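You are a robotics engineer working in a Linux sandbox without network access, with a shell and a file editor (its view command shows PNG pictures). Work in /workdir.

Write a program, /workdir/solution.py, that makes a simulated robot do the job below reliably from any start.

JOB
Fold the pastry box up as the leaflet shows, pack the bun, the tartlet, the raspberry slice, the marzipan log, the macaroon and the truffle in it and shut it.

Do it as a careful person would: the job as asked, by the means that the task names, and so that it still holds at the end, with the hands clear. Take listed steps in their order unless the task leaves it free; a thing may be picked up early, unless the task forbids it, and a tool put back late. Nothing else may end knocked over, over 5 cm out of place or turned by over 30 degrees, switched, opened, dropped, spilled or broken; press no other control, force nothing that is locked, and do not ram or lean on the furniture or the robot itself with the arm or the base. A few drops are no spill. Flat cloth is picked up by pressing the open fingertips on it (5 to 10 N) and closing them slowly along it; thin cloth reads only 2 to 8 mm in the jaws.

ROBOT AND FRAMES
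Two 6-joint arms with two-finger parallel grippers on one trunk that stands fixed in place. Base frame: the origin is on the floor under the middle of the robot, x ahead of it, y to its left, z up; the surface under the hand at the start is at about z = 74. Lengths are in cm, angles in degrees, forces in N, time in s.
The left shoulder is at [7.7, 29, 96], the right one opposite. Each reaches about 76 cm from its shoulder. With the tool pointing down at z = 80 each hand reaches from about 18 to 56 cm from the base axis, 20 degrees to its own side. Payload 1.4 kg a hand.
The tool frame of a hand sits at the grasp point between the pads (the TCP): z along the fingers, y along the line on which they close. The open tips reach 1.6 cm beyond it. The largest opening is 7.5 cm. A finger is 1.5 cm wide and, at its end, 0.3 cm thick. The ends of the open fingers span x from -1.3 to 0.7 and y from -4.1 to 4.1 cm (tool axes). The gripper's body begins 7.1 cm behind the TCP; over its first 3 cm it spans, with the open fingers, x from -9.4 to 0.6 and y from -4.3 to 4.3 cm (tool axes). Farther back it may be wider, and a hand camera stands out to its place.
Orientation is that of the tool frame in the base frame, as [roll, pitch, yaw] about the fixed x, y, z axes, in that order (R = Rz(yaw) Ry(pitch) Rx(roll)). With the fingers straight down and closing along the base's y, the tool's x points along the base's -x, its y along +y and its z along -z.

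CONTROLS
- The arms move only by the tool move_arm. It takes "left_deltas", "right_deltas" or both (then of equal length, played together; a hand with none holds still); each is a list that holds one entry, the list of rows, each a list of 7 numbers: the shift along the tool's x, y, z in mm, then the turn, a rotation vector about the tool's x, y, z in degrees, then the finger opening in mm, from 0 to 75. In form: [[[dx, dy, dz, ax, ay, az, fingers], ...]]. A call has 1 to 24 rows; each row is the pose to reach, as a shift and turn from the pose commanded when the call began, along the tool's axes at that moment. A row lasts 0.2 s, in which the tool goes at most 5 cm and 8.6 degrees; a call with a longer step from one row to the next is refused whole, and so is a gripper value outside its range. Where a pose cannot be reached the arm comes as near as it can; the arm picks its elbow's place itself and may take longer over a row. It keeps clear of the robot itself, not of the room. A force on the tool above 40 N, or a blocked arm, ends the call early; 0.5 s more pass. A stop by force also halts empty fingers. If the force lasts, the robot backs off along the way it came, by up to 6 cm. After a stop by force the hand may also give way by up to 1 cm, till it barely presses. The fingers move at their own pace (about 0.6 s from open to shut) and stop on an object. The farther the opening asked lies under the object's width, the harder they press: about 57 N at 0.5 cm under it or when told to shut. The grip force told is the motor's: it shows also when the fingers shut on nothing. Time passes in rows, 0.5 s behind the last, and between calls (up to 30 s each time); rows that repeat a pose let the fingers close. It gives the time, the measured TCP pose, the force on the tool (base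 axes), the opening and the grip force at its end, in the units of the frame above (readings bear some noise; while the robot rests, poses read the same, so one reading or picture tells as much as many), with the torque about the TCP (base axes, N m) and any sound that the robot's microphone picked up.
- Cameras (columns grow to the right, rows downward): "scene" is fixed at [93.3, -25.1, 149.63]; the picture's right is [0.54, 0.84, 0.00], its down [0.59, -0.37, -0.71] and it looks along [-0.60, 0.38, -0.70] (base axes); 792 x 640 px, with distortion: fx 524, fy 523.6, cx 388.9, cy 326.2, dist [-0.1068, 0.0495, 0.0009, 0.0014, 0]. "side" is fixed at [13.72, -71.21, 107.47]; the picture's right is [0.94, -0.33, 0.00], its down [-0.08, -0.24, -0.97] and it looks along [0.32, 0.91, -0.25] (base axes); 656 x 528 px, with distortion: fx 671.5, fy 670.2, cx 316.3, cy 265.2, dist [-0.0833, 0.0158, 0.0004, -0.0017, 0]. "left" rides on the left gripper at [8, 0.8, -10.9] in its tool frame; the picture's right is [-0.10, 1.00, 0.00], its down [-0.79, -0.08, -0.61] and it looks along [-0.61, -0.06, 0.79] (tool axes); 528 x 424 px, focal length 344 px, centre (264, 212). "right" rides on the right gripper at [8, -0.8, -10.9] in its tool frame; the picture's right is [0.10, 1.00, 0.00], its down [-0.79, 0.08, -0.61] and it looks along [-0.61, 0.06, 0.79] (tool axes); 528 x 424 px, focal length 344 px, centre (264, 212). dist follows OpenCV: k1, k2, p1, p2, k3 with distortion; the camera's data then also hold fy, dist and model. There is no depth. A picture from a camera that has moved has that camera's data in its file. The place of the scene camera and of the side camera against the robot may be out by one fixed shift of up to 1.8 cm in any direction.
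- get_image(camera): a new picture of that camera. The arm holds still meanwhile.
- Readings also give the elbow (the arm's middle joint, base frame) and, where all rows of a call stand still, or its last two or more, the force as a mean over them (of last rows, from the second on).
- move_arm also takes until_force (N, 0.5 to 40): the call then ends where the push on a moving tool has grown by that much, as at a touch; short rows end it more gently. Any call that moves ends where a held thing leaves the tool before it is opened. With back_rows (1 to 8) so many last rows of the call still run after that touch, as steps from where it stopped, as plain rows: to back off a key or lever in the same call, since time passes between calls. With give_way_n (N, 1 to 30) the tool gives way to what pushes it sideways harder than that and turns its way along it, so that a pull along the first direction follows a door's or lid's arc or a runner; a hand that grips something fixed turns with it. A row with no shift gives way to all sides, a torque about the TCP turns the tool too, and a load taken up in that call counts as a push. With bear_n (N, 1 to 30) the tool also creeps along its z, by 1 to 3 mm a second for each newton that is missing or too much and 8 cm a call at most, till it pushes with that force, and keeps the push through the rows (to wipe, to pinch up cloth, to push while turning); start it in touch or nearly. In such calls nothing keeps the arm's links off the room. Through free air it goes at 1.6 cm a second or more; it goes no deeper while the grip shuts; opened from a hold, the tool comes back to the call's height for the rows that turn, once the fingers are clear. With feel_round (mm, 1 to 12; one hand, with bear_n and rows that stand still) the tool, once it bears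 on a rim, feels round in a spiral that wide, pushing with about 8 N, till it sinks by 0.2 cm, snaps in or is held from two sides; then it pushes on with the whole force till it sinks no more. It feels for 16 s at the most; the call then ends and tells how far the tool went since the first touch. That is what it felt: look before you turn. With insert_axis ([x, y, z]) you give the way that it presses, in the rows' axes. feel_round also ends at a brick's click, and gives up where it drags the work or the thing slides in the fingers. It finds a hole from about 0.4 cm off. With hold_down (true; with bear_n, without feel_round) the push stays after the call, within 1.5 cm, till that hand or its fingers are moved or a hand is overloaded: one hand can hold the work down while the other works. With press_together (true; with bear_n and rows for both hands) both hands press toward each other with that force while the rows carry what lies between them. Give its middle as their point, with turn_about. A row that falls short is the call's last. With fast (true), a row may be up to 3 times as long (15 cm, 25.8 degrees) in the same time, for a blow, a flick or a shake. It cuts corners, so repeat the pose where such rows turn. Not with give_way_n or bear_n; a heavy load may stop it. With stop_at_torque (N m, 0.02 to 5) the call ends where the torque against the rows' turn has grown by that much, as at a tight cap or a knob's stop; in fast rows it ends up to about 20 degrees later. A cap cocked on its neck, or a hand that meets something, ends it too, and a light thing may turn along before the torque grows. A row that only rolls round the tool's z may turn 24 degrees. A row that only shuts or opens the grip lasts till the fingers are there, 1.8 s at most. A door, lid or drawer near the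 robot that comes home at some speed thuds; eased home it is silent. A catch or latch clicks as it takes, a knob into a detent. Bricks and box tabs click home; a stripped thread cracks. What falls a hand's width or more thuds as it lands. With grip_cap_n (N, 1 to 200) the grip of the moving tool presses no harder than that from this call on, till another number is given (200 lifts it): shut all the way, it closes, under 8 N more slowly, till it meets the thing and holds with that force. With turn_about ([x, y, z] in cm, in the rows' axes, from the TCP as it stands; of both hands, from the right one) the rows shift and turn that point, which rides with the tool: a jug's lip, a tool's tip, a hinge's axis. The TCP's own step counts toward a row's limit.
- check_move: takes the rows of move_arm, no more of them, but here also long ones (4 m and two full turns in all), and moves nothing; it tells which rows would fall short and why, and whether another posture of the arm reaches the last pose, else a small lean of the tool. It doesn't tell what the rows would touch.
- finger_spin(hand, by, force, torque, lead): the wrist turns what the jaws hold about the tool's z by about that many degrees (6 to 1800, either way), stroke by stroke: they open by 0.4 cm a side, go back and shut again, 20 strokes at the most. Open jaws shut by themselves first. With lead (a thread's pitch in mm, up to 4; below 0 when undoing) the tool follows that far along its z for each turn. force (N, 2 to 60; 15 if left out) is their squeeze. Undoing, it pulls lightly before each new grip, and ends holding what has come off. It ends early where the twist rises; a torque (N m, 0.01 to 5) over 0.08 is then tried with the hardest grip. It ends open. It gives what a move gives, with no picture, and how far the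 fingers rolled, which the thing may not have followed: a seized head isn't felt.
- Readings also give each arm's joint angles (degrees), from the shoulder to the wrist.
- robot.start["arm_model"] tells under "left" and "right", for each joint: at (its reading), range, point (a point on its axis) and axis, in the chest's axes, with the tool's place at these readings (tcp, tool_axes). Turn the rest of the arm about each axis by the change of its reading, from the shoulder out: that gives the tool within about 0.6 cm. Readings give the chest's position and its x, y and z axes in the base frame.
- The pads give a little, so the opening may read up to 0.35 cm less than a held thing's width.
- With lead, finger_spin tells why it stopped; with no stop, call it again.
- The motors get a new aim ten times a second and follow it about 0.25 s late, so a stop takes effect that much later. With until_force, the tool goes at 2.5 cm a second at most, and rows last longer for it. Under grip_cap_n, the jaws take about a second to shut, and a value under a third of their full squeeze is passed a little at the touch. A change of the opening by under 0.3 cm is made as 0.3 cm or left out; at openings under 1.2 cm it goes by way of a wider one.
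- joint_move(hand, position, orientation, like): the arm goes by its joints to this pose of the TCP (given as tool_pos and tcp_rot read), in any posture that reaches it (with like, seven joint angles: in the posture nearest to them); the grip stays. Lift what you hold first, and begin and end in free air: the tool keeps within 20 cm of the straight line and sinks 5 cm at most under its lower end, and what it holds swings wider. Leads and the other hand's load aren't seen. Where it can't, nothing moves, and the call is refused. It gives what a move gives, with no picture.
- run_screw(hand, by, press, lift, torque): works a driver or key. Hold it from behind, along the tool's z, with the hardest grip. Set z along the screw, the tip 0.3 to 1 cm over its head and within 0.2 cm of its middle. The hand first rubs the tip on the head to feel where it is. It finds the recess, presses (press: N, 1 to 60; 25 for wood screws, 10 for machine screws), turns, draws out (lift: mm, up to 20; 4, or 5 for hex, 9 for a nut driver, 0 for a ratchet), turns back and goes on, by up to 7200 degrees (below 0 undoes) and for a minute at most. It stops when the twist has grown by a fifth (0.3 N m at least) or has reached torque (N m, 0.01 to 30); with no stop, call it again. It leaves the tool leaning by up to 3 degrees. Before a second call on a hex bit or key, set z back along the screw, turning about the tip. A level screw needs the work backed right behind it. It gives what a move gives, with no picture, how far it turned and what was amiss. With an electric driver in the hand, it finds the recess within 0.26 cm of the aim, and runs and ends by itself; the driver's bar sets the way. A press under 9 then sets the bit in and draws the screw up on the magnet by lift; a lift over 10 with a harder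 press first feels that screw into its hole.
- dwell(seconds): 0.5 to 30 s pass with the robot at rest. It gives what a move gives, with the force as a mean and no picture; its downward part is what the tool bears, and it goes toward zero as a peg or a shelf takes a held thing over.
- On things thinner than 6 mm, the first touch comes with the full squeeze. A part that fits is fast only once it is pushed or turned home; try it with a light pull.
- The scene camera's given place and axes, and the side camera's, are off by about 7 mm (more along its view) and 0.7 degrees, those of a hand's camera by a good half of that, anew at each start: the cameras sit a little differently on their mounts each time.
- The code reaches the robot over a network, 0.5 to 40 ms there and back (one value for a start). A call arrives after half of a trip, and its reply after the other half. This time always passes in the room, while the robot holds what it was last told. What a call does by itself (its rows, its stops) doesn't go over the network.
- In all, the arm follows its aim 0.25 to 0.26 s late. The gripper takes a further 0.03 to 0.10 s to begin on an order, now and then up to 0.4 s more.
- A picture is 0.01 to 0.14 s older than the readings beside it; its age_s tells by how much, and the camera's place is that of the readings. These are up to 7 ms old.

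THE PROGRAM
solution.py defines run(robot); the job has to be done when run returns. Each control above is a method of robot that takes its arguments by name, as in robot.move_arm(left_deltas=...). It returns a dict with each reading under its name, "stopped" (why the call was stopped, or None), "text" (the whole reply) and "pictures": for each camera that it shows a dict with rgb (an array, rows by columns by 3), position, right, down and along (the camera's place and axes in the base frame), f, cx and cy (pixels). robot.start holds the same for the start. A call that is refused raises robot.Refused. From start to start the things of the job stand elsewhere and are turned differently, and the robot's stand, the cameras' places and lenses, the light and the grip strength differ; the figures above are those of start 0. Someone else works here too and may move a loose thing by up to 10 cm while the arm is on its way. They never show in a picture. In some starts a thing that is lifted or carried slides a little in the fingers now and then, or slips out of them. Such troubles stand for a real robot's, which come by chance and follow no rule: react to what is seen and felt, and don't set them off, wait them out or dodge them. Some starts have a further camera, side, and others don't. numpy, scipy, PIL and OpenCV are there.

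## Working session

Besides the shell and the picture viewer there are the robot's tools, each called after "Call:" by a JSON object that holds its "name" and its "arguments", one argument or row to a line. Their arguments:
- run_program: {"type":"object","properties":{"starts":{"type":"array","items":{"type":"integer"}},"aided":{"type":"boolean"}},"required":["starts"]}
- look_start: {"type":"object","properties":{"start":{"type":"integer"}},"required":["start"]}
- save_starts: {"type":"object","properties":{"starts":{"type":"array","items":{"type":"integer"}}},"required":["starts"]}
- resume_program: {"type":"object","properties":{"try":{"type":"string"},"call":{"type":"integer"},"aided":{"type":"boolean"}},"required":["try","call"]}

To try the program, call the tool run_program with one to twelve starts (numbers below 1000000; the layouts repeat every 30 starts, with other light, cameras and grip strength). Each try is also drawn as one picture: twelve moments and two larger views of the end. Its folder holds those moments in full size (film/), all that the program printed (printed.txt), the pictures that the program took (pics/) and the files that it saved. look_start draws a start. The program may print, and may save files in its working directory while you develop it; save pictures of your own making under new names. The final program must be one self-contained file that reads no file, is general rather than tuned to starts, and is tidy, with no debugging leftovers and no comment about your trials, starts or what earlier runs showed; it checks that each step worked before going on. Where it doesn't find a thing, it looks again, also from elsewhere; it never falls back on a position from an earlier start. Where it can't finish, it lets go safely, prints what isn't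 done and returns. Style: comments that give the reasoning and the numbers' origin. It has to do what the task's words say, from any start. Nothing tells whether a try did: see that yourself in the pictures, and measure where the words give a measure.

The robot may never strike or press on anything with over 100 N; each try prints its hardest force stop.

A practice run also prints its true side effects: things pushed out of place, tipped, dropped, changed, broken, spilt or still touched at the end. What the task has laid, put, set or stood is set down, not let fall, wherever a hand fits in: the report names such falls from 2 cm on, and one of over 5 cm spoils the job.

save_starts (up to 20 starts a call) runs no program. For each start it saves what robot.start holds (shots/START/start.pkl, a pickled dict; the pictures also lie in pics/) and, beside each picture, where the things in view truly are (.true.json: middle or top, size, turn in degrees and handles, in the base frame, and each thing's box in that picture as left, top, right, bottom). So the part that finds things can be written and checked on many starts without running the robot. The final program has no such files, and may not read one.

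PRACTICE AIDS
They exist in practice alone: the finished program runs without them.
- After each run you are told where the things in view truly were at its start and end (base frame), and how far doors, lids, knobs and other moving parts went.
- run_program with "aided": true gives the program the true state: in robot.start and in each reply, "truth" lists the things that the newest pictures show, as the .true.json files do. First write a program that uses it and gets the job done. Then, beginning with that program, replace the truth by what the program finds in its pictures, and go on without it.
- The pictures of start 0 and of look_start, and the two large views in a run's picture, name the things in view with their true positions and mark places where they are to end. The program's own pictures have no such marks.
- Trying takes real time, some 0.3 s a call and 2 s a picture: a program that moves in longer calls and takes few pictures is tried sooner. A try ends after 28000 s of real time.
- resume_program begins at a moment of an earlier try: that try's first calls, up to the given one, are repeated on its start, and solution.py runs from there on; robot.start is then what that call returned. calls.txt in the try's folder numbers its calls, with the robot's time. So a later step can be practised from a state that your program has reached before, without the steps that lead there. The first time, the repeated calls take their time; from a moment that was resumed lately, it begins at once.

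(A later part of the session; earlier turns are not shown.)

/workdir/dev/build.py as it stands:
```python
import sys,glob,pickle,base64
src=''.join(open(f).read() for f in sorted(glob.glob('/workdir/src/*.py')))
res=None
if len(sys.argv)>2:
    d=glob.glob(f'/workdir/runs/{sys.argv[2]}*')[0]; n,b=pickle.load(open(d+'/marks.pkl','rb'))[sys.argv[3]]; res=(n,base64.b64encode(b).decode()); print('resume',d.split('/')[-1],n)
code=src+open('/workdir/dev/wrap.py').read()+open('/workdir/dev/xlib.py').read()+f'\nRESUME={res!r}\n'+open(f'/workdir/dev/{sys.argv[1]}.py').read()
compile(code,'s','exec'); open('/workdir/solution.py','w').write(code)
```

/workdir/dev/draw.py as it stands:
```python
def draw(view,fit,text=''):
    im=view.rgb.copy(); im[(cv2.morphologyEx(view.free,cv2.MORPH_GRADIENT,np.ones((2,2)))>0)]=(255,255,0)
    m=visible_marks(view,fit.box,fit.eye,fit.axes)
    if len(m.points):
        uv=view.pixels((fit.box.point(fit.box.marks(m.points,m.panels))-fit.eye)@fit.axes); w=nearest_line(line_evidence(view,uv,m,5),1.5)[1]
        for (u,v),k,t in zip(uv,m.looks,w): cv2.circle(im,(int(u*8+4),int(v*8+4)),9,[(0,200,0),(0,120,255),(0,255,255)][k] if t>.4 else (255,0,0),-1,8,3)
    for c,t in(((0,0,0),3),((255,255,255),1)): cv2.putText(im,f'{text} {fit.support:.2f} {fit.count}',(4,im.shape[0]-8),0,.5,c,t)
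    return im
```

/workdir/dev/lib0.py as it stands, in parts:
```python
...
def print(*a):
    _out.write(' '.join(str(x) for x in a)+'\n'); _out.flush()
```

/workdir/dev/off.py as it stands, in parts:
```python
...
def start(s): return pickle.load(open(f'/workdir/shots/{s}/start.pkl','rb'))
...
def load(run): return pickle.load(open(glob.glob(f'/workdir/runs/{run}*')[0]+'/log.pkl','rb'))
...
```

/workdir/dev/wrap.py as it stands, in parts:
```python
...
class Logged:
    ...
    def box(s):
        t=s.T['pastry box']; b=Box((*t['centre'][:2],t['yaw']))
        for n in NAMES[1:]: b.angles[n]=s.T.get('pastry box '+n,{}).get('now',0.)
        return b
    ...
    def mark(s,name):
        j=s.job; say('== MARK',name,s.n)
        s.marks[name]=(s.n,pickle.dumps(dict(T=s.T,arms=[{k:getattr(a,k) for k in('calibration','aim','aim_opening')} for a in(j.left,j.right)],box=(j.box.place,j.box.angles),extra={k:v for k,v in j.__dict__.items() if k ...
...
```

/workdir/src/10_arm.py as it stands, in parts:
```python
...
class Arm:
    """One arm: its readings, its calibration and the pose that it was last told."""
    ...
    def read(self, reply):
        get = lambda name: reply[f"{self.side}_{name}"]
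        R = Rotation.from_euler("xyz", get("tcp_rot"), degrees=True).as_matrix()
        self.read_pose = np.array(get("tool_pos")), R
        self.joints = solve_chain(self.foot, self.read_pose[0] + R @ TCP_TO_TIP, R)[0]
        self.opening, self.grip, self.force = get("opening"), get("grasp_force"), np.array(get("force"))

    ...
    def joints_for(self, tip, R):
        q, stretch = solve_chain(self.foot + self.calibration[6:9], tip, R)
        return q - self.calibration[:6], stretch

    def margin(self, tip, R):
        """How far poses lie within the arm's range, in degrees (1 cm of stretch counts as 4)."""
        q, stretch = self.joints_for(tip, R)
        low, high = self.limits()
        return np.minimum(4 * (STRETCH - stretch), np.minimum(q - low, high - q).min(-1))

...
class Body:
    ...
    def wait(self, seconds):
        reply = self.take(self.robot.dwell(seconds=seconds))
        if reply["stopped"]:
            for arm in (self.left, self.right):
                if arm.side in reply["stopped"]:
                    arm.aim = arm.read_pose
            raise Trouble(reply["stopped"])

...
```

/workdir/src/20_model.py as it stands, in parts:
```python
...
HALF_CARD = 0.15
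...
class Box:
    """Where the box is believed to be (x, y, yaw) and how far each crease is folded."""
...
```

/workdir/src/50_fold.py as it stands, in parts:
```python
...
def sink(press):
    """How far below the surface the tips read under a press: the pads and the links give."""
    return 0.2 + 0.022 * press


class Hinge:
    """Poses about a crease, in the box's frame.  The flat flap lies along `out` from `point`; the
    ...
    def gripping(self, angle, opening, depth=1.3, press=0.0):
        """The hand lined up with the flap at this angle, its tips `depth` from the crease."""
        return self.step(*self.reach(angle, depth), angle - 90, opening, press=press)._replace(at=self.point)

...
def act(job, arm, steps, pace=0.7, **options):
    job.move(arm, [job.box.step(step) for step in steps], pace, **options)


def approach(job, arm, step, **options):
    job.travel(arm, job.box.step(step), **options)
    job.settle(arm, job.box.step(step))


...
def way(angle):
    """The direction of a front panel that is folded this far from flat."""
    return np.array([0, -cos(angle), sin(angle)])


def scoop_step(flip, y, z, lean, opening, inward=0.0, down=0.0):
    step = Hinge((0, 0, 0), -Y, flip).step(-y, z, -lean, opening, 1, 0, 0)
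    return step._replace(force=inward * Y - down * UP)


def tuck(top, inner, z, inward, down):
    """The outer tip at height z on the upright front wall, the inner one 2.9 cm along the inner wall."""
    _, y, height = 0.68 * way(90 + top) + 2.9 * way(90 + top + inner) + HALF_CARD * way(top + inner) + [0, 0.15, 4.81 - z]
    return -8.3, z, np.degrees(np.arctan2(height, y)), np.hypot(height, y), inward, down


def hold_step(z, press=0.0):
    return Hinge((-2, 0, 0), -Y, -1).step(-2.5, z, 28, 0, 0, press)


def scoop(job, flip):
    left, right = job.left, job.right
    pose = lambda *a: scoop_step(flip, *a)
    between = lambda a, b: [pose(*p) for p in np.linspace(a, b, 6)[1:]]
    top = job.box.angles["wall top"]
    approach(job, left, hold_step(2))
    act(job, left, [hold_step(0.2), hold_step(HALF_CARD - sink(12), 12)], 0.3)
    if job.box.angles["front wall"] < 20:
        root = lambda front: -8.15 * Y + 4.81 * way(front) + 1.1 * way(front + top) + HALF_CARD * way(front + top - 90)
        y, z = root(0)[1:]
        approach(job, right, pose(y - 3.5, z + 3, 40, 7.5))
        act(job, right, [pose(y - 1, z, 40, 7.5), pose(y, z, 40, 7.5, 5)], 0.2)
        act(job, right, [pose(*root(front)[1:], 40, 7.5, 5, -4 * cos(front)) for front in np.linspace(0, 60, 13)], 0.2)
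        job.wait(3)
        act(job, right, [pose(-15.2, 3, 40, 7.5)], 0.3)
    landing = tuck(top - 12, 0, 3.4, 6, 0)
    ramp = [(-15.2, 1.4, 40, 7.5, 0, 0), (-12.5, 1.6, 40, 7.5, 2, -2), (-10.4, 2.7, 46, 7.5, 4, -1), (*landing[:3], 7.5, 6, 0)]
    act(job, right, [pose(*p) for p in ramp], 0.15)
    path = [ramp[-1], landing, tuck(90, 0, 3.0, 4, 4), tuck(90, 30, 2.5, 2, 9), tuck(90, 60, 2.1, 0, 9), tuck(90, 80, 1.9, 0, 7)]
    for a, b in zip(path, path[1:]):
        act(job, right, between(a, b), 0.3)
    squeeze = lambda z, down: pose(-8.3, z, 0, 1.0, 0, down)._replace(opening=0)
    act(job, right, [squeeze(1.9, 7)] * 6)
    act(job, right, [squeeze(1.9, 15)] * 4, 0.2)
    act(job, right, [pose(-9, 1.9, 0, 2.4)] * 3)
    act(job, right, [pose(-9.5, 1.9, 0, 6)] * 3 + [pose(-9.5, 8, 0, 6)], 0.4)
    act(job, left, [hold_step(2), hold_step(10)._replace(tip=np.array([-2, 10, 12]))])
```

```bash
cd /workdir && cat src/30_vision.py src/40_calibrate.py dev/off.py dev/mont.py; ls runs | tail -8; ls runs/041*/ runs/041*/film | head -40
```

```text
# ---------------------------------------------------------------------------------- seeing the box

OUTLINE, FAINT, BUSY = range(3)      # how a mark shows: card against table, a crease, card on card
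Marks = namedtuple("Marks", "points panels normals looks scale outward")
Fit = namedtuple("Fit", "box eye axes information support count")


def sample(image, pixels):
    pixels = pixels.astype(np.float32)
    return cv2.remap(image, pixels[..., 0], pixels[..., 1], cv2.INTER_LINEAR, borderValue=0)


class View:
    """A picture with its camera, and the three maps that the box is found by."""

    def __init__(self, picture, arm=None):
        self.picture, self.rgb = picture, picture["rgb"]
        self.free = np.ones(self.rgb.shape[:2], np.float32)
        if arm:
            self.eye, self.axes = arm.camera()
            self.joints = arm.joints
            self.mask_hand(arm)
        else:
            self.eye = np.array(picture["position"], float)
            u, _, vt = np.linalg.svd(np.array([picture[k] for k in ("right", "down", "along")], float).T)
            self.axes = u @ vt                            # the given axes are rounded
        image = self.rgb.astype(np.float32) + 4
        smooth = cv2.GaussianBlur(image, (0, 0), 0.9)
        # log(red / blue) ignores light and shade; card stands about 0.27 above the table in it.
        self.tan = np.log(smooth[..., 0] / smooth[..., 2])
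        self.light = np.log(cv2.GaussianBlur(image.mean(2), (0, 0), 0.6))
        # The flutes in a cut edge show as dark dashes, which make the picture busy there.
        slopes = cv2.Sobel(self.light, -1, 1, 0) ** 2 + cv2.Sobel(self.light, -1, 0, 1) ** 2
        self.busy = np.sqrt(cv2.GaussianBlur(slopes, (0, 0), 1.3)) / 8

    def mask_hand(self, arm):
        """Leaves out the hand's own fingers (wedges, 3 cm thick at the root) and its body."""
        mask = np.zeros(self.free.shape, np.uint8)
        mask[int(0.77 * len(mask)):] = 1
        tip, R = arm.pose()
        for sign in (1, -1):
            finger = np.array([(.7, 0, 0), (-.6, 0, 0), (.7, .3, 0), (-.6, .3, 0), (.7, 0, -8.6), (.7, 2.8, -8.6),
                               (.7, 2.8, -6.9), (-9.4, 0, -6.9), (-9.4, 2.8, -6.9)])
            finger[:, 1] = sign * (finger[:, 1] + arm.opening / 2)
            cv2.fillConvexPoly(mask, cv2.convexHull(np.int32(self.project(tip + finger @ R.T))), 1)
        self.free = 1 - cv2.dilate(mask, np.ones((17, 17), np.uint8)).astype(np.float32)

    def pixels(self, Q):
        """Pixels of points given in the camera's own axes."""
        depth, p = np.maximum(Q[..., 2], 1e-3), self.picture
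        x, y = Q[..., 0] / depth, Q[..., 1] / depth
        if "dist" in p:
            k1, k2, p1, p2, k3 = p["dist"]
            r2 = np.minimum(x * x + y * y, 1.3)           # the polynomial holds only within the picture
            gain = 1 + r2 * (k1 + r2 * (k2 + r2 * k3))
            x, y = x * gain + 2 * p1 * x * y + p2 * (r2 + 2 * x * x), y * gain + p1 * (r2 + 2 * y * y) + 2 * p2 * x * y
        return np.stack([p["f"] * x + p["cx"] - 0.5, p.get("fy", p["f"]) * y + p["cy"] - 0.5], -1)

    def project(self, points):
        return self.pixels((points - self.eye) @ self.axes)


def visible_marks(view, box, eye, axes):
    """The box's marks that this camera sees, and what each should look like from there."""
    eye, axes = (eye - box.origin) @ box.R, box.R.T @ axes
    turns, shifts = placements(box.angles)
    R, P = turns[MARK_PANEL], box.marks()
    along, normal = np.einsum("nij,nj->ni", R, MARK_ALONG), R[:, :, 2]
    outward = np.cross(along, normal)
    project = lambda points: view.pixels((points - eye) @ axes)
    uv, distance = project(P), np.linalg.norm(P - eye, axis=1)
    scale = view.picture["f"] / distance                                   # pixels to the cm
    run = project(P + 0.1 * along) - uv
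    length = np.linalg.norm(run, axis=1) + 1e-9
    normals = np.c_[run[:, 1], -run[:, 0]] / length[:, None]
    across = ((project(P + 0.1 * outward) - uv) * normals).sum(1)
    normals *= np.where(across < 0, -1, 1)[:, None]
    facing = np.sign(((eye - P) * normal).sum(1))

    hits = ray_hits(eye, P + normal * (facing * HALF_CARD)[:, None], turns, shifts)
    hits[MARK_PANEL, np.arange(len(P))] = np.inf
    seen = (hits.min(0) > 1 - 0.45 / distance) & (length > 0.03 * scale) & (sample(view.free, uv[None])[0] > 0.9)
    flat = np.array([abs(box.angles[name]) < 12 for name in NAMES])[MARK_PANEL]
    seen &= (MARK_KIND != CREASE) | (flat & (facing > 0) & (abs(across) > 0.04 * scale))

    # An edge is an outline where a ray passing just outside it meets no other panel.
    beside = np.cross(along, P - eye)
    beside *= (np.sign((beside * outward).sum(1)) / np.linalg.norm(beside, axis=1))[:, None]
    alone = np.isinf(ray_hits(eye, P + 0.6 * beside, turns, shifts).min(0))
    looks = np.where(MARK_KIND == CUT, np.where(alone, OUTLINE, BUSY), np.where(MARK_KIND == CREASE, FAINT, BUSY))
    outer_face = np.sign(((project(P + 0.1 * normal) - uv) * normals).sum(1))
    lift = HALF_CARD * np.where(looks == OUTLINE, outer_face, np.where(MARK_KIND == CUT, 0, facing))
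    points = MARK_POINT + np.outer(lift, UP)
    return Marks(*(a[seen] for a in (points, MARK_PANEL, normals, looks, scale, beside)))


def line_evidence(view, uv, marks, reach):
    """How much each pixel within reach along each mark's normal looks like that mark, 0 to 1."""
    pad = 9
    offsets = np.arange(-reach - pad, reach + pad + 1)
    line = uv[:, None] + offsets[None, :, None] * marks.normals[:, None]
    sideways = (0.12 * marks.scale[:, None] * np.c_[-marks.normals[:, 1], marks.normals[:, 0]])[:, None]
    strip = lambda image: sum(sample(image, line + k * sideways) for k in range(-2, 3)) / 5
    at = lambda a, k: a[:, pad + k:a.shape[1] - pad + k]

    tan, busy, light = strip(view.tan), strip(view.busy), cv2.blur(strip(view.light), (3, 1))
    step = (at(tan, -2) + at(tan, -1) / 2 - at(tan, 1) / 2 - at(tan, 2)) / 1.5
    width = np.clip(np.round(0.4 * marks.scale), 2, 7).astype(int)[:, None]      # half a crease's width
    columns = np.arange(pad, len(offsets) - pad)[None]
    dip = np.minimum(*(np.take_along_axis(light, columns + s * width, 1) for s in (1, -1))) - at(light, 0)
    dashes = at(busy, 0) - np.minimum(at(busy, -5), at(busy, 5)) / 2
    # Each is scaled by about half of what a true line gives; a dip over 0.2 is a slot, not a crease.
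    strength = np.choose(marks.looks[:, None], [step / 0.15, np.where(dip < 0.2, dip / 0.06, 0), dashes / 0.045])
    strength = (np.maximum(strength, 0) ** 2).astype(np.float32)
    peak = cv2.dilate(strength, np.ones((1, 7), np.uint8))
    free = cv2.erode(strip(view.free), np.ones((1, 7), np.uint8))
    return strength ** 2 / ((1 + peak) * (peak + 1e-6)) * (at(free, 0) > 0.95)


def nearest_line(evidence, blur):
    """The offset of the line within about `blur` pixels of each mark, and the trust in it."""
    offsets = np.arange(evidence.shape[1]) - evidence.shape[1] // 2
    weights = evidence * np.exp(-0.5 * (offsets / blur) ** 2)
    total = weights.sum(1)
    return (weights * offsets).sum(1) / (total + 1e-9), total / (total + 0.35 + 0.02 * blur)


def fit_box(view, box, loose=(), play=(0.12, 0.3), blurs=(7, 5, 3.5, 2.5, 2, 1.5, 1.5), roam=2.0):
    """Draws the box's marks onto the lines in a picture.  It varies the box's place (by about
    `roam` cm), the loose creases and, by `play` (cm, degrees), the camera."""
    spread = np.r_[[roam, roam, 3 * roam], np.repeat(play, 3), np.full(len(loose), 15.0)]
    pivot = view.eye + 16 * view.axes[:, 2]               # about the fingertips

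    def varied(x):
        other = Box(box.place + x[:3], box.angles)
        other.angles.update({name: box.angles[name] + change for name, change in zip(loose, x[9:])})
        R = turn(x[6:9], 1)
        return other, pivot + x[3:6] + R @ (view.eye - pivot), R @ view.axes

    def pixels(x):
        other, eye, axes = varied(x)
        return view.pixels((other.point(other.marks(marks.points, marks.panels)) - eye) @ axes)

    x = np.zeros(len(spread))
    for blur in blurs:
        marks = visible_marks(view, *varied(x))
        if len(marks.points) < 20:
            return Fit(box, view.eye, view.axes, None, 0.0, 0)
        uv = pixels(x)
        offsets, trust = nearest_line(line_evidence(view, uv, marks, int(3 * blur) + 1), blur)
        J = np.array([((pixels(x + 0.01 * e) - uv) * marks.normals).sum(1) / 0.01 for e in np.eye(len(x))]).T
        weights = trust * np.array([1, 0.5, 0.4])[marks.looks] / (2 * blur ** 2)
        information = J.T @ (J * weights[:, None])
        x = x + np.linalg.solve(information + np.diag(spread ** -2), J.T @ (weights * offsets) - x / spread ** 2)
    return Fit(*varied(x), information, float((trust > 0.4).mean()), len(trust))


def score_box(view, box, eye, axes, blur=1.8):
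    """Marks that find their line count for a guess and those that don't against it."""
    marks = visible_marks(view, box, eye, axes)
    if not len(marks.points):
        return 0.0
    uv = view.pixels((box.point(box.marks(marks.points, marks.panels)) - eye) @ axes)
    return float((nearest_line(line_evidence(view, uv, marks, 5), blur)[1] - 0.3).sum())


def search_box(view, box, span, swing, pitch, keep=3):
    """The likeliest places within span (cm) and swing (degrees), on a grid of that pitch: those where
    card colour lies inside the box's outline and table colour outside it."""
    overhead = View.__new__(View)
    overhead.__dict__.update(picture={"f": 100.0, "cx": 200, "cy": 200}, free=np.ones((400, 400), np.float32))
    eye = view.eye if swing < 90 else box.origin + 100 * UP
    along = unit(box.point(7 * Y) - eye)
    right = unit(np.cross(along, X + Y / 3))
    marks = visible_marks(overhead, box, eye, np.column_stack([right, np.cross(along, right), along]))
    chosen = np.flatnonzero(marks.looks == OUTLINE)[::max(1, int(1.5 * pitch))]
    P, out = box.marks(marks.points, marks.panels)[chosen], marks.outward[chosen] * 0.9 * pitch
    shifts = grid(*[np.arange(-span, span + 0.01, pitch)] * 2, [0.0]).astype(np.float32)
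    yaws, scores = box.place[2] + np.arange(-swing, swing + 0.01, 3 * pitch), []
    for yaw in yaws:
        inner, outer = (view.project((box.origin + (P + s * out) @ turn(UP, yaw).T).astype(np.float32) + shifts[:, None])
                        for s in (-1, 1))
        step = sample(view.tan, inner) - sample(view.tan, outer)
        shade = sample(view.light, inner) - sample(view.light, outer)
        like = np.exp(-((step - 0.28) / 0.14) ** 2) * (shade > -0.9) * (shade < 0.25)
        scores.append(((like - 0.25) * sample(view.free, inner) * sample(view.free, outer)).sum(1))
    scores, places = np.array(scores), []
    for _ in range(keep):
        i, k = np.unravel_index(scores.argmax(), scores.shape)
        places.append([*(box.place[:2] + shifts[k, :2]), yaws[i]])
        scores[np.ix_(abs(wrap(yaws - yaws[i])) < 8 * pitch, abs(shifts - shifts[k]).max(1) < 2.5 * pitch)] = -np.inf
    return places


def find_box(view, box, span, swing, pitch, **options):
    """The best fit from the likeliest places."""
    fits = [fit_box(view, Box(place, box.angles), **options) for place in search_box(view, box, span, swing, pitch)]
    return max(fits, key=lambda fit: fit.count * (fit.support - 0.5))


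# ------------------------------------------------------------------------------------- calibration

# The joints read up to 5 degrees off, which puts the fingertips 2 cm out.  The flat blank is a good
# target: each picture of it tells where the camera truly was, and a few postures tell the offsets.
REPEAT = np.repeat([0.07, 0.2], 3)      # cm and degrees that the joints' play leaves unexplained


def solve_calibration(arm, sights, place, doubt):
    """The calibration and the blank's place (known within `doubt`) that best explain the sights,
    each of which is a view and its fit.  Also gives each sight's misfit in standard deviations."""
    spread = np.r_[CALIBRATION_SPREAD, doubt]
    weights = [np.linalg.cholesky(np.linalg.inv(np.linalg.inv(fit.information[3:9, 3:9] + 1e-3 * np.eye(6))
                                                + np.diag(REPEAT ** 2))).T for _, fit in sights]

    def misfits(x):
        box, rows = Box(place + x[15:]), []
        for (view, fit), weight in zip(sights, weights):
            eye, axes = arm.camera(view.joints, x[:15])
            R = fit.box.R @ box.R.T
            eye, axes = fit.box.origin + R @ (eye - box.origin), R @ axes
            shift = eye - fit.eye + 16 * (axes - fit.axes)[:, 2]
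            rows.append(weight @ np.r_[shift, turn_vector(axes @ fit.axes.T)])
        return np.array(rows)

    x, trust = np.r_[arm.calibration, 0, 0, 0], np.ones(len(sights))
    for round_ in range(6):
        r = misfits(x)
        if round_ > 1:                                    # a picture that was misread loses its say
            trust = 1 / (1 + (r ** 2).mean(1) / 6)
        J = np.array([((misfits(x + 0.01 * e) - r) * trust[:, None]).ravel() / 0.01 for e in np.eye(18)]).T
        x -= np.linalg.solve(J.T @ J + np.diag(spread ** -2.0), J.T @ (r * trust[:, None]).ravel() + x / spread ** 2)
    return x[:15], place + x[15:], np.sqrt((misfits(x) ** 2).mean(1))


def sight_of_blank(view, box, known):
    """Where the camera stood over the flat blank.  Until the calibration is `known`, that takes a search."""
    if known:
        fit = fit_box(view, box, play=(0.8, 2), roam=0.01)
        if fit.support > 0.75:
            return fit
    fit = find_box(view, box, 5, 10, 0.7, play=(1, 3))
    R = box.R @ fit.box.R.T                               # the same sight, with the blank back in its place
    return fit._replace(box=box, eye=box.origin + R @ (fit.eye - fit.box.origin), axes=R @ fit.axes)


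def calibration_steps(arm, over):
    """Poses above a point of the table that differ in each wrist joint and in reach."""
    out = unit((over - arm.foot) * [1, 1, 0])
    side = np.cross(UP, out)
    for spin, lean_out, lean_side, ahead, aside, height in (
            (0, 0, 0, 0, 0, 15), (50, 28, 0, 4, -5, 12), (100, 0, -24, -3, 4, 11), (95, 0, 20, 0, -5, 11),
            (30, -14, 0, -5, 5, 11), (-35, 22, 22, 3, -6, 10), (-100, 0, 24, -3, -3, 11), (-95, 10, -20, 2, 5, 11),
            (-10, 0, -26, -2, 6, 12)):
        R = turn(side, -lean_out) @ turn(out, -lean_side) @ turn(UP, spin) @ pointing_down(side)
        step = Step(over + ahead * out + aside * side + height * UP, R, 7.5)
        if arm.margin(step.tip, R) > 3:
            yield step
# offline: real modules + helpers
import sys,glob,json,pickle,time,os
exec(''.join(open(f).read() for f in sorted(glob.glob('/workdir/src/*.py'))))
np.set_printoptions(precision=2, suppress=True, linewidth=170)
if os.path.exists('/tmp/m.png'): os.remove('/tmp/m.png')
def start(s): return pickle.load(open(f'/workdir/shots/{s}/start.pkl','rb'))
def truths(s):
    T={}
    for f in glob.glob(f'/workdir/shots/{s}/pics/*.true.json'):
        for t in json.load(open(f))['things']: T[t['name']]=t
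    return T
def tile(ims,cols,f=1.,name='/tmp/m.png'):
    H=max(i.shape[0] for i in ims); W=max(i.shape[1] for i in ims); ims=[np.pad(i,((0,H-i.shape[0]),(0,W-i.shape[1]),(0,0))) for i in ims]
    ims=[cv2.resize(i,None,fx=f,fy=f,interpolation=cv2.INTER_AREA) for i in ims]; ims+=[ims[0]*0]*(-len(ims)%cols)
    cv2.imwrite(name,np.vstack([np.hstack(ims[i:i+cols]) for i in range(0,len(ims),cols)])[...,::-1])
exec(open('/workdir/dev/draw.py').read())
def load(run): return pickle.load(open(glob.glob(f'/workdir/runs/{run}*')[0]+'/log.pkl','rb'))
def tbox(T):
    t=T['pastry box']; b=Box((*t['centre'][:2],t['yaw']))
    for n in NAMES[1:]: b.angles[n]=T.get('pastry box '+n,{}).get('now',0.)
    return b
def views(run,cal=None):
    "yield n,camera,view,true box,arm"
    log=load(run); s=int(glob.glob(f'/workdir/runs/{run}*')[0].split('start')[-1])%30; st=start(s); A={h:Arm(h,st) for h in('left','right')}
    for n,name,k,rep,state,T in log:
        if name=='get_image':
            c=k['camera']; arm=A.get(c)
            if arm: arm.calibration=(state['cal'] if cal is None else log[cal][4]['cal'])[c=='right']
            yield n,c,View(rep['pictures'][c],arm),(tbox(T) if 'pastry box' in T else None),arm
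        elif 'left_tool_pos' in rep:
            for a in A.values(): a.read(rep)
import sys
from PIL import Image, ImageDraw
def mont(files,out,cols=3,scale=1.0):
    ims=[Image.open(f).convert('RGB') for f in files]
    w=int(max(i.width for i in ims)*scale); h=int(max(i.height for i in ims)*scale)
    W=Image.new('RGB',(w*min(cols,len(ims)),h*((len(ims)+cols-1)//cols)))
    for k,(i,f) in enumerate(zip(ims,files)):
        s=min(w/i.width,h/i.height); i=i.resize((int(i.width*s),int(i.height*s)),Image.LANCZOS)
        d=ImageDraw.Draw(i); d.rectangle((0,0,110,12),fill=(0,0,0)); d.text((2,0),f.split('/')[-1][:-4],fill=(255,255,0))
        W.paste(i,((k%cols)*w,(k//cols)*h))
    W.save(out)
if __name__=='__main__':
    mont(sys.argv[3:],'/tmp/m.png',int(sys.argv[1]),float(sys.argv[2]))
034_start13
035_start13
036_start13
037_start13
038_start13
039_start13
040_start13
041_start13
runs/041_start13/:
calls.txt
film
film.png
log.pkl
marks.pkl
out.txt
pics
printed.txt
solution.py

runs/041_start13/film:
00_416s.png
01_439s.png
02_464s.png
03_464s.png
04_490s.png
05_520s.png
06_550s.png
07_579s.png
08_611s.png
09_611s.png
10_613s.png
11_613s.png
```

View /workdir/start0/pics/000_scene.png

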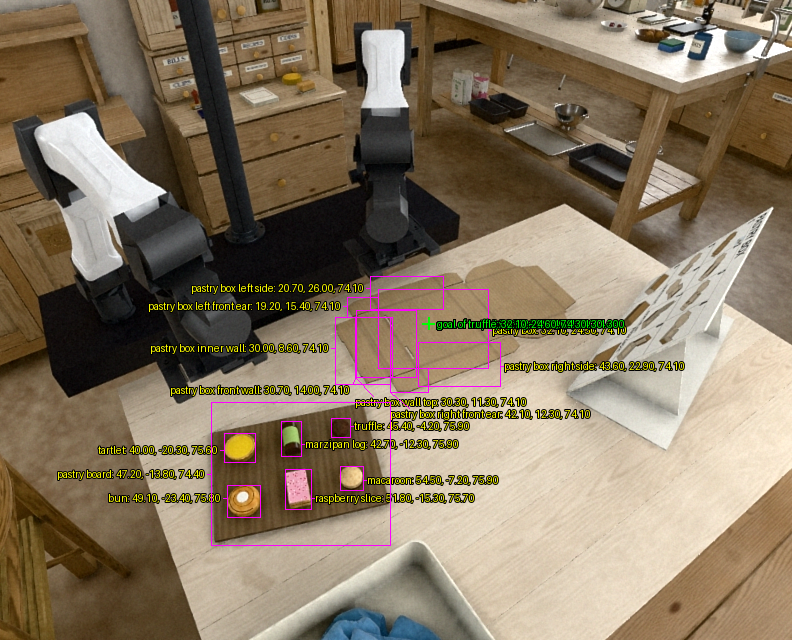

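```bash
cd /workdir && cat runs/041*/out.txt | tail -40; ls runs/041*/pics; echo; cat runs/040*/out.txt | tail -60
```

```text
slid [ 34.1  19.3 -10. ]
230 r 1.4,-31.9,21.67 z0,-0 o7.50 g0 f-4,-4,-3 T=62 I=1 rS=83 rFE=74 rBE=73 lS=80 lFE=81 lBE=81 @34.1,19.3,-10.0 t0
== MARK rcal 230
231 l -2.0,2.6,1.57 z0,-28 o0.00 g44 f-0,1,2
232 l -2.3,2.4,1.69 z-0,-28 o0.00 g44 f-1,-2,1
233 l -2.0,2.7,-0.34 z0,-28 o0.00 g44 f-3,-0,14
234 r 0.4,-14.2,6.24 z1,40 o7.50 g0 f2,-0,2
235 r 0.1,-14.3,6.11 z-0,40 o7.50 g0 f-3,-2,1
236 r 0.3,-10.4,3.84 z0,41 o7.50 g0 f-2,-7,1 T=80
237 r 0.7,-4.3,11.14 z1,48 o7.50 g0 f-2,-3,-0 I=0
238 r 0.7,-4.3,11.16 z1,48 o7.50 g0 f-1,-2,0
239 r 0.1,-12.0,5.18 z-0,40 o7.50 g0 f2,2,-1 T=45 I=-1
240 r 0.6,-4.1,8.95 z1,59 o7.50 g0 f-0,1,2
241 r 0.4,-4.8,7.73 z1,59 o4.77 g0 f1,2,-1 T=49
242 r 0.1,-5.6,3.65 z1,29 o4.15 g0 f-4,-7,2
243 r -0.2,-7.6,0.71 z0,14 o3.56 g0 f-2,-4,2
244 r -0.2,-8.2,0.33 z-0,4 o2.42 g0 f-3,-5,4
245 r -0.1,-8.4,0.31 z-0,1 o1.64 g0 f-2,-4,3 rFE=75
246 r -0.1,-8.6,0.29 z0,-2 o0.00 g48 f-3,-5,3 rFE=84
247 r -0.1,-8.7,0.11 z0,-2 o0.00 g48 f0,1,10
248 r -0.2,-8.5,1.15 z-1,-2 o2.39 g0 f1,2,-2 rFE=75
249 r 0.0,-6.4,7.99 z0,0 o6.01 g0 f-3,-7,-1
250 l -2.3,9.8,11.23 z-0,-29 o0.00 g44 f-3,-3,-1
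== MARK scooped 251
269_left.json
269_left.png
270_left.json
270_left.png
276_left.json
276_left.png
302_right.json
302_right.png
303_scene.json
303_scene.png

166 l -2.1,-14.8,-0.72 z-0,3 o6.60 g13 f-1,-3,22
167 l -2.1,-14.6,0.03 z0,-11 o6.48 g5 f-0,-6,22 T=10 I=9
168 l -2.1,-14.6,0.03 z0,-11 o6.48 g5 f-0,-6,22
169 l -2.1,-14.4,0.67 z0,-22 o6.32 g4 f0,-3,20 T=20 I=14
170 l -2.1,-14.4,0.67 z0,-22 o6.32 g3 f1,-3,20
171 l -2.1,-14.1,1.26 z0,-34 o6.08 g4 f-1,0,17 T=33
172 l -2.1,-14.1,1.26 z0,-34 o6.08 g4 f-0,0,18
173 l -2.1,-14.0,1.52 z-0,-44 o5.55 g0 f0,2,18 T=14 I=-1
174 l -2.1,-14.3,2.30 z-0,-46 o5.64 g0 f-1,-0,3
175 l -2.2,-14.8,1.92 z-0,-1 o7.47 g0 f-6,4,2
== MARK hook 0 175
176 l -2.0,-15.4,1.00 z-0,2 o7.47 g0 f-2,2,2
177 l -2.1,-15.3,-0.69 z0,1 o7.47 g0 f-3,1,22
178 l -2.1,-15.1,-0.67 z-0,2 o6.76 g4 f-0,0,22
179 l -2.1,-14.7,-0.73 z-0,3 o6.60 g14 f-0,-5,23
180 l -2.0,-14.8,0.03 z0,-11 o5.80 g6 f1,-5,23 T=25 I=6
181 l -2.0,-14.8,0.04 z0,-11 o5.80 g6 f1,-5,21
182 l -2.0,-14.7,0.63 z0,-22 o5.70 g0 f-0,-0,18 T=34 I=10
183 l -2.0,-15.1,1.14 z-0,-24 o5.70 g0 f5,-1,-0 T=15 I=1
184 l -2.2,-14.8,1.81 z0,-1 o7.50 g0 f-4,2,0
== MARK hook 1 184
185 l -2.2,-15.3,1.01 z0,1 o7.50 g0 f-6,3,2
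186 l -2.3,-15.1,0.70 z-0,2 o7.50 g0 f-5,2,1
187 l -2.1,-15.4,-0.69 z0,2 o7.50 g0 f-1,0,23
188 l -2.1,-15.0,-0.68 z-0,2 o6.76 g3 f-3,2,23
189 l -2.1,-14.6,-0.73 z-0,2 o6.57 g12 f-2,-3,22
190 l -2.0,-14.7,0.06 z0,-11 o5.92 g6 f1,-2,20 T=27 I=7
191 l -2.0,-14.7,0.06 z0,-11 o5.92 g6 f2,-3,20
192 l -2.0,-15.0,0.57 z-0,-22 o5.24 g6 f1,-0,17 T=34 I=11
193 l -2.0,-15.0,0.57 z-0,-22 o5.24 g5 f0,-0,17
194 l -2.2,-15.0,0.91 z0,-33 o4.87 g4 f2,2,19 T=41 I=12 @41.9,29.5,1.0 t0
195 l -2.2,-15.0,0.90 z0,-33 o4.87 g4 f1,1,18
196 l -2.1,-14.6,1.23 z-0,-44 o4.80 g1 f0,0,18 T=53 rFE=74
197 l -2.1,-15.1,1.97 z-0,-46 o4.80 g0 f-1,0,3 F=1 T=36 I=3 lFE=81 lBE=81
198 l -2.2,-15.2,1.73 z-0,-1 o7.47 g0 f-7,4,1 F=-0 T=23 I=0 @41.8,29.8,1.0 t0
== MARK hook 2 198
199 l -2.1,-15.0,1.01 z-0,1 o7.47 g0 f1,1,2
200 l -2.1,-15.0,0.86 z-0,2 o7.47 g0 f1,-1,1
201 l -2.3,-15.0,-0.68 z-0,2 o7.47 g0 f-2,1,23
202 l -2.3,-14.7,-0.68 z-0,2 o6.76 g4 f-3,4,24 @41.8,29.5,1.0 t0
203 l -2.2,-14.5,-0.71 z-1,3 o6.23 g10 f1,-4,22
204 l -2.2,-14.8,0.09 z-0,-11 o5.49 g5 f1,0,17 T=37 I=5
205 l -2.2,-14.8,0.10 z-0,-11 o5.46 g6 f1,-0,18
206 l -2.2,-14.7,0.48 z-0,-22 o5.05 g1 f1,0,18 T=46 I=8
207 l -2.2,-14.7,0.49 z-0,-22 o5.05 g0 f1,1,18
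208 l -2.2,-14.4,0.91 z-0,-33 o4.99 g0 f-1,1,18 T=55 I=10
209 l -2.2,-14.4,0.91 z-0,-33 o4.99 g0 f-0,1,19
210 l -2.2,-14.0,1.30 z-0,-44 o4.96 g0 f-1,0,18 T=64
211 l -2.2,-14.1,1.29 z-0,-44 o4.96 g0 f-1,1,19
212 l -2.1,-15.1,1.94 z0,-47 o5.02 g0 f4,2,0 T=36 I=1 @41.8,30.1,1.0 t0
213 l -1.9,-15.2,1.75 z-0,-1 o7.50 g0 f-4,2,-0 @41.7,30.3,0.0 t0
== MARK hook 3 213
214 l -2.3,-16.9,4.85 z-0,24 o4.31 g0 f-5,5,1
215 l -2.1,-16.7,4.47 z-0,25 o4.31 g0 f-2,3,2
216 l -2.2,-14.4,0.71 z-0,24 o4.31 g0 f4,-3,-0
217 l -2.4,-14.0,1.50 z-0,26 o0.22 g58 f-0,2,-2 F=2 T=53 I=8 @41.8,30.6,0.0 t0
218 l -2.3,-12.3,1.15 z0,-27 o0.19 g58 f1,-3,4 F=0 T=106 I=10 @42.0,30.4,-1.0 t0
219 l -2.3,-12.3,1.16 z0,-27 o0.19 g58 f0,-1,4 T=107 I=10
220 l -2.3,-13.4,7.47 z-0,-0 o4.00 g0 f7,-3,-1 F=1 T=62 I=1 @41.9,30.1,0.0 t0
== MARK hook 221
```

View /workdir/runs/041_start13/film.png

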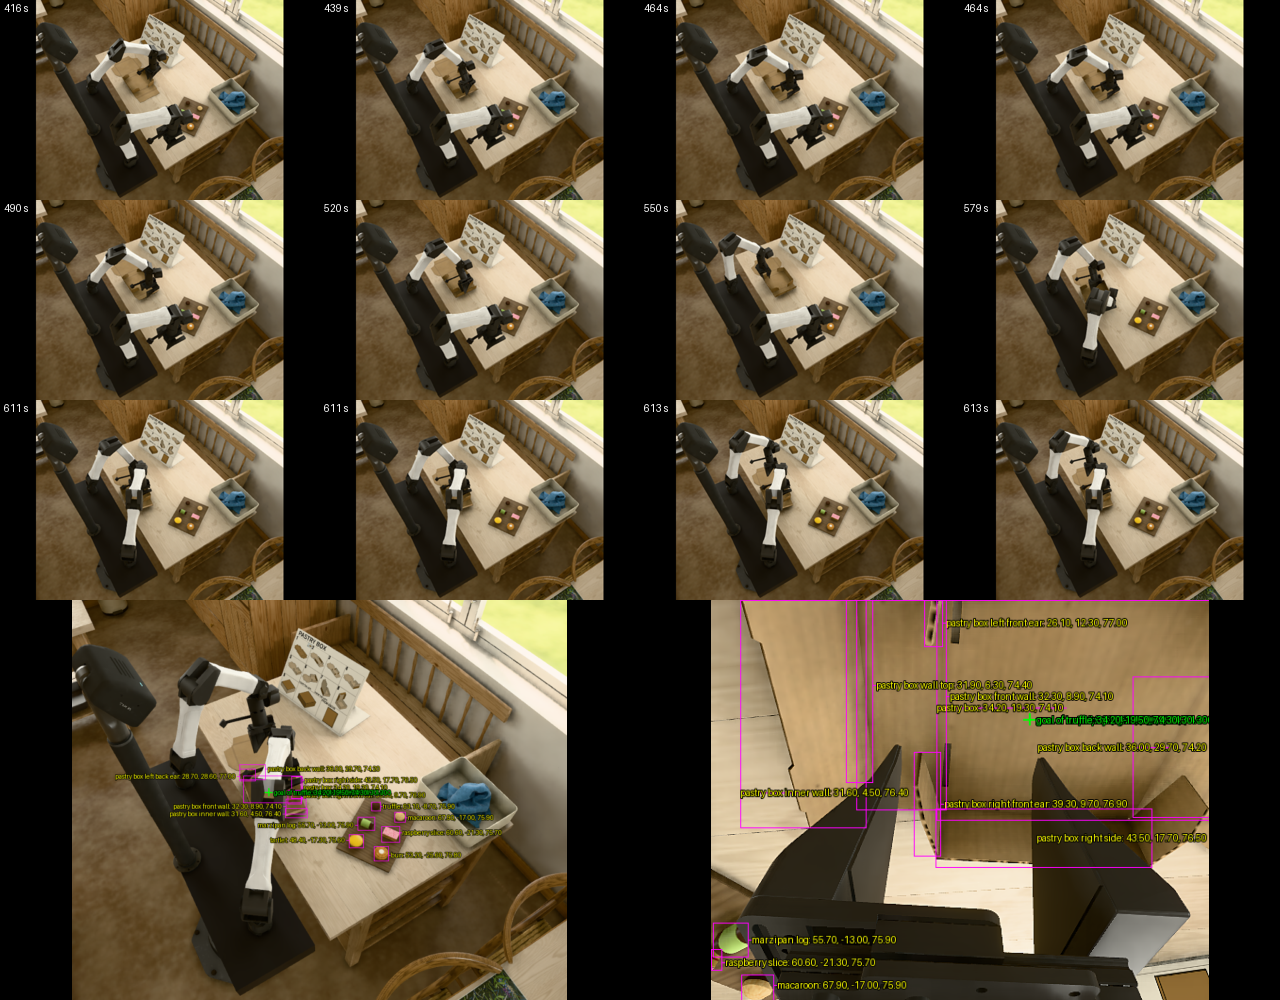

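```bash
cd /workdir && python - <<'E'
import re
s=open('src/50_fold.py').read()
a=s.index('def scoop(job, flip):')
s=s[:a]+'''def hold_base(job):
    approach(job, job.left, hold_step(2))
    act(job, job.left, [hold_step(0.2), hold_step(HALF_CARD - sink(12), 12)], 0.3)


def raise_front(job, flip, top=65):
    right, hook = job.right, job.box.angles["wall top"] + job.box.angles["inner wall"]

    def pose(front, angle, opening, depth=2.6, force=0.0):
        step = Hinge(-8.15 * Y + 4.81 * way(front), -Y, flip).gripping(angle, opening, depth)
        return step._replace(force=force * way(front + 90), at=step.tip)

    front = job.box.angles["front wall"]
    approach(job, right, pose(front, front + hook, 4, 7))
    act(job, right, [pose(front, front + hook, 4)] + [pose(front, front + hook, 0)] * 4)
    act(job, right, [pose(a, min(a + hook, 115), 0, force=4) for a in np.linspace(front, top, 8)], 0.4)
    job.wait(5)
    rest = 0.62 * (top - 6)
    act(job, right, [pose(a, a + hook, 0) for a in np.linspace(115 - hook, rest, 4)]
        + [pose(rest, rest + hook, 4)] * 2 + [pose(rest, rest + hook, 4, 7)])


def scoop(job, flip):
    left, right = job.left, job.right
    pose = lambda *a: scoop_step(flip, *a)
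    between = lambda a, b: [pose(*p) for p in np.linspace(a, b, 6)[1:]]
    top = job.box.angles["wall top"]
    landing = tuck(top - 12, 0, 3.4, 6, 0)
    act(job, right, [pose(-17, 9, 20, 7.5), pose(-16.5, 3, 40, 7.5)])
    ramp = [(-15.2, 1.4, 40, 7.5, 0, 0), (-12.5, 1.6, 40, 7.5, 2, -2), (-10.4, 2.7, 46, 7.5, 4, -1), (*landing[:3], 7.5, 6, 0)]
    for p in ramp:
        act(job, right, [pose(*p)], 0.15)
    path = [ramp[-1], landing, tuck(90, 0, 3.0, 4, 4), tuck(90, 30, 2.5, 2, 9), tuck(90, 60, 2.1, 0, 9), tuck(90, 80, 1.9, 0, 7)]
    for a, b in zip(path, path[1:]):
        act(job, right, between(a, b), 0.3)
        job.robot.get_image(camera="right")
    squeeze = lambda z, down: pose(-8.3, z, 0, 1.0, 0, down)._replace(opening=0)
    act(job, right, [squeeze(1.9, 7)] * 6)
    act(job, right, [squeeze(1.9, 15)] * 4, 0.2)
    act(job, right, [pose(-9, 1.9, 0, 2.4)] * 3)
    act(job, right, [pose(-9.5, 1.9, 0, 6)] * 3 + [pose(-9.5, 8, 0, 6)], 0.4)
    act(job, left, [hold_step(2), hold_step(10)._replace(tip=np.array([-2, 10, 12]))])
'''
open('src/50_fold.py','w').write(s)
E
cat > dev/x3.py <<'E'
def main(job):
    L=job.left; R=job.right; r=job.robot
    hold_base(job); raise_front(job,-1); r.get_image(camera='right'); job.box.angles=r.box().angles; r.mark('raised')
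    scoop(job,-1); r.get_image(camera='right'); r.mark('scooped')
    r.get_image(camera='scene')
E
python dev/build.py x3 041 rcal
```

```text
resume 041_start13 230
```

Call:
{"name": "resume_program", "arguments": {
  "try": "041_start13",
  "call": 230,
  "aided": true
}}

```text
start 13: the program ran to its end; ended at 582 s after 7 calls; force stops 0; side effects: gift is still touched; gift inner is still touched; picture: runs/042_start13/film.png
truly, at the start (base frame, cm): pastry box middle [45.7, 24.9, 74.1], turned -1.0 degrees; bun middle [53.2, -25.6, 75.8], turned 120.0 degrees; pastry box inside top [45.7, 25.0, 74.3], turned -1.0 degrees; tartlet middle [48.4, -17.3, 75.6], turned 120.0 degrees; raspberry slice middle [60.6, -21.3, 75.7], turned 120.0 degrees; marzipan log middle [55.7, -13.0, 75.9], turned 120.0 degrees; macaroon middle [67.9, -17.0, 75.9], turned 120.0 degrees; truffle middle [63.1, -8.7, 75.9], turned 120.0 degrees; pastry box left front ear middle [33.9, 14.4, 74.1], turned to -0.0 degrees (shut 90.0, open 0.0); pastry box inner wall middle [45.3, 8.9, 74.1], turned to -0.0 degrees (shut 90.0, open 0.0); pastry box wall top middle [45.3, 11.5, 74.1], turned to -0.0 degrees (shut 90.0, open 0.0); pastry box front wall middle [45.4, 14.3, 74.1], turned to -0.0 degrees (shut 90.0, open 0.0); pastry box left side middle [34.1, 25.2, 74.1], turned to 0.0 degrees (shut 90.0, open 0.0); pastry box right front ear middle [57.0, 13.8, 74.1], turned to -0.0 degrees (shut 90.0, open 0.0); pastry box left back ear middle [34.4, 35.7, 74.1], turned to 0.0 degrees (shut 90.0, open 0.0); pastry box right side middle [57.2, 24.6, 74.1], turned to 0.0 degrees (shut 90.0, open 0.0)
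truly, at the end (base frame, cm): pastry box middle [34.6, 20.1, 74.1], turned -8.0 degrees; bun middle [53.2, -25.6, 75.8], turned 120.0 degrees; pastry box inside top [34.6, 20.3, 74.3], turned -8.0 degrees; tartlet middle [48.4, -17.3, 75.6], turned 120.0 degrees; raspberry slice middle [60.6, -21.3, 75.7], turned 120.0 degrees; marzipan log middle [55.7, -13.0, 75.9], turned 120.0 degrees; macaroon middle [67.9, -17.0, 75.9], turned 120.0 degrees; truffle middle [63.1, -8.7, 75.9], turned 120.0 degrees; pastry box inner wall middle [33.0, 8.1, 78.3], turned to -2.2 degrees (shut 90.0, open 0.0); pastry box wall top middle [32.9, 7.5, 75.7], turned to 90.5 degrees (shut 90.0, open 0.0); pastry box front wall middle [33.2, 9.7, 74.7], turned to 14.0 degrees (shut 90.0, open 0.0); pastry box left back ear middle [28.8, 29.2, 77.0], turned to 81.2 degrees (shut 90.0, open 0.0); pastry box back wall middle [36.0, 30.6, 74.1], turned to 0.1 degrees (shut 90.0, open 0.0); pastry box right front ear middle [40.0, 10.7, 76.9], turned to 74.2 degrees (shut 90.0, open 0.0); pastry box left front ear middle [26.8, 12.8, 77.0], turned to 80.6 degrees (shut 90.0, open 0.0); pastry box left side middle [25.1, 21.4, 76.5], turned to 79.9 degrees (shut 90.0, open 0.0)
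truly, parts that move: pastry box left front ear turns from 90 (shut) to 0 (open) degrees: -0 at the start, -0 to 80.6 on the way, 80.6 at the end; pastry box inner wall turns from 90 (shut) to 0 (open) degrees: -0 at the start, -2.2 to 2.3 on the way, -2.2 at the end; pastry box wall top turns from 90 (shut) to 0 (open) degrees: -0 at the start, -0 to 90.6 on the way, 90.5 at the end; pastry box front wall turns from 90 (shut) to 0 (open) degrees: -0 at the start, -0 to 14 on the way, 14 at the end; pastry box left side turns from 90 (shut) to 0 (open) degrees: 0 at the start, 0 to 89.8 on the way, 79.9 at the end; pastry box right front ear turns from 90 (shut) to 0 (open) degrees: -0 at the start, -0 to 74.3 on the way, 74.2 at the end; pastry box left back ear turns from 90 (shut) to 0 (open) degrees: 0 at the start, 0 to 81.2 on the way, 81.2 at the end; pastry box right side turns from 90 (shut) to 0 (open) degrees: 0 at the start, 0 to 82.6 on the way, 82.5 at the end
```

```bash
cd /workdir && cat runs/042*/out.txt
```

```text
231 l -2.0,2.6,1.60 z0,-28 o0.00 g44 f1,1,2 T=62 I=1 rS=82 rFE=74 rBE=73 lS=80 lFE=81 lBE=81 @34.1,19.3,-10.0 t0
232 l -2.1,2.5,1.69 z0,-28 o0.00 g44 f-1,0,1
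233 l -2.0,2.7,-0.36 z0,-28 o0.00 g45 f-3,-0,14
234 r 0.4,-16.5,6.32 z0,26 o4.00 g0 f-0,0,2
235 r 0.1,-16.3,6.15 z-0,27 o4.00 g0 f-2,-1,-0
236 r 0.1,-14.3,2.45 z-0,27 o0.22 g58 f-2,-3,1 T=60 I=2
   NOTE 237 ['right hand out of reach, approached as far as the arm can: row 18 (row 18: joint 4 at its end (1 is at the shoulder); short by 0.7 cm and 3.0 degrees)']
237 r 0.1,-12.0,4.19 z2,-13 o0.22 g58 f-12,-33,-4 F=14 T=91 I=-2 @34.6,20.1,-8.0 t0
:
  File "solution.py", line 947, in run
    try: main(job)
         ~~~~^^^^^
  File "solution.py", line 985, in main
    hold_base(job); raise_front(job,-1); r.get_image(camera='right'); job.box.angles=r.box().angles; r.mark('raised')
                    ~~~~~~~~~~~^^^^^^^^
  File "solution.py", line 860, in raise_front
    act(job, right, [pose(a, min(a + hook, 115), 0, force=4) for a in np.linspace(front, top, 8)], 0.4)
    ~~~^^^^^^^^^^^^^^^^^^^^^^^^^^^^^^^^^^^^^^^^^^^^^^^^^^^^^^^^^^^^^^^^^^^^^^^^^^^^^^^^^^^^^^^^^^^^^^^^
  File "solution.py", line 719, in act
    job.move(arm, [job.box.step(step) for step in steps], pace, **options)
    ~~~~~~~~^^^^^^^^^^^^^^^^^^^^^^^^^^^^^^^^^^^^^^^^^^^^^^^^^^^^^^^^^^^^^^
  File "solution.py", line 236, in move
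    raise Trouble(reply["stopped"] or f"the {arm.side} hand fell short of a pose")
<run_path>.Trouble: the right hand fell short of a pose
```

```bash
cd /workdir && cat > /tmp/a.py <<'E'
exec(open('dev/off.py').read())
log=load('042'); st=start(13); A=Arm('right',st)
for n,name,k,rep,state,T in log[-3:]:
    print(n,rep['right_joint angles'],rep['right_force'],rep['right_wrist_torque'],rep['left_force'])
A.calibration=state['cal'][1]
box=Box(state['place'],state['angles'])
for a in np.linspace(0,65,8):
    s=box.step(Hinge(-8.15*Y+4.81*way(a),-Y,-1).gripping(min(a+63,115),0,2.6)); print(round(a),A.joints_for(s.tip,s.R),A.margin(s.tip,s.R))
E
python /tmp/a.py
```

```text
235 [40.9, 26.9, 0.0, 116.4, 11.6, 70.9, 55.7] [-2.0, -0.7, -0.4] [0.01, -0.03, -0.04] [-3.6, 0.2, 14.5]
236 [42.8, 34.8, 0.0, 114.4, 4.8, 71.3, 57.4] [-1.6, -1.1, 1.6] [-0.07, -0.02, 0.04] [-2.6, 0.2, 14.3]
237 [53.4, 71.8, 0.0, 33.3, 81.5, 94.7, 62.9] [-16.5, -31.0, -4.2] [2.04, -0.75, 0.12] [-0.2, 5.3, 18.0]
0 (array([ 43.01,  35.11,  24.27, -85.52,  18.6 , -57.84]), np.float64(32.9440640896849)) 60.15799295144929
9 (array([ 45.71,  37.42,  12.86, -69.01,  12.67, -58.71]), np.float64(36.72854686126415)) 58.28581255494339
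19 (array([ 48.28,  42.6 ,  -1.08, -52.61,   7.28, -60.29]), np.float64(40.857104380190975)) 41.77158247923609
28 (array([ 50.64,  50.77, -18.54, -35.35,   2.51, -62.37]), np.float64(45.173454291041374)) 24.506182835834494
37 (array([ 52.75,  63.78, -43.88, -14.69,  -1.63, -64.84]), np.float64(49.552950275543864)) 6.988198897824532
46 (array([ 54.59,  81.09, -76.46,   9.24,  -5.15, -67.58]), np.float64(53.89340161566556)) -16.65728912854908
56 (array([ 55.67,  82.05, -76.46,  13.64,  -6.93, -69.42]), np.float64(56.69714978721191)) -21.588599148847663
65 (array([ 55.95,  81.75, -76.46,  13.98,  -6.82, -69.68]), np.float64(57.368559490413126)) -24.274237961652517
```

```bash
cd /workdir && python - <<'E'
s=open('src/50_fold.py').read()
s=s.replace('def raise_front(job, flip, top=65)','def raise_front(job, flip, top=58)')
s=s.replace('''    act(job, right, [pose(a, min(a + hook, 115), 0, force=4) for a in np.linspace(front, top, 8)], 0.4)
''','''    for a in np.linspace(front, top, 6):
        act(job, right, [pose(a, min(a + hook, 90), 0, force=4)], 0.4)
''').replace('''[pose(a, a + hook, 0) for a in np.linspace(115 - hook, rest, 4)]
        + [pose(rest, rest + hook, 4)] * 2 + [pose(rest, rest + hook, 4, 7)])''','''[pose(rest, 90, 0)] + [pose(rest, 90, 4)] * 2 + [pose(rest, 85, 4, 7)])''')
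open('src/50_fold.py','w').write(s)
E
python dev/build.py x3 041 rcal
```

```text
resume 041_start13 230
```

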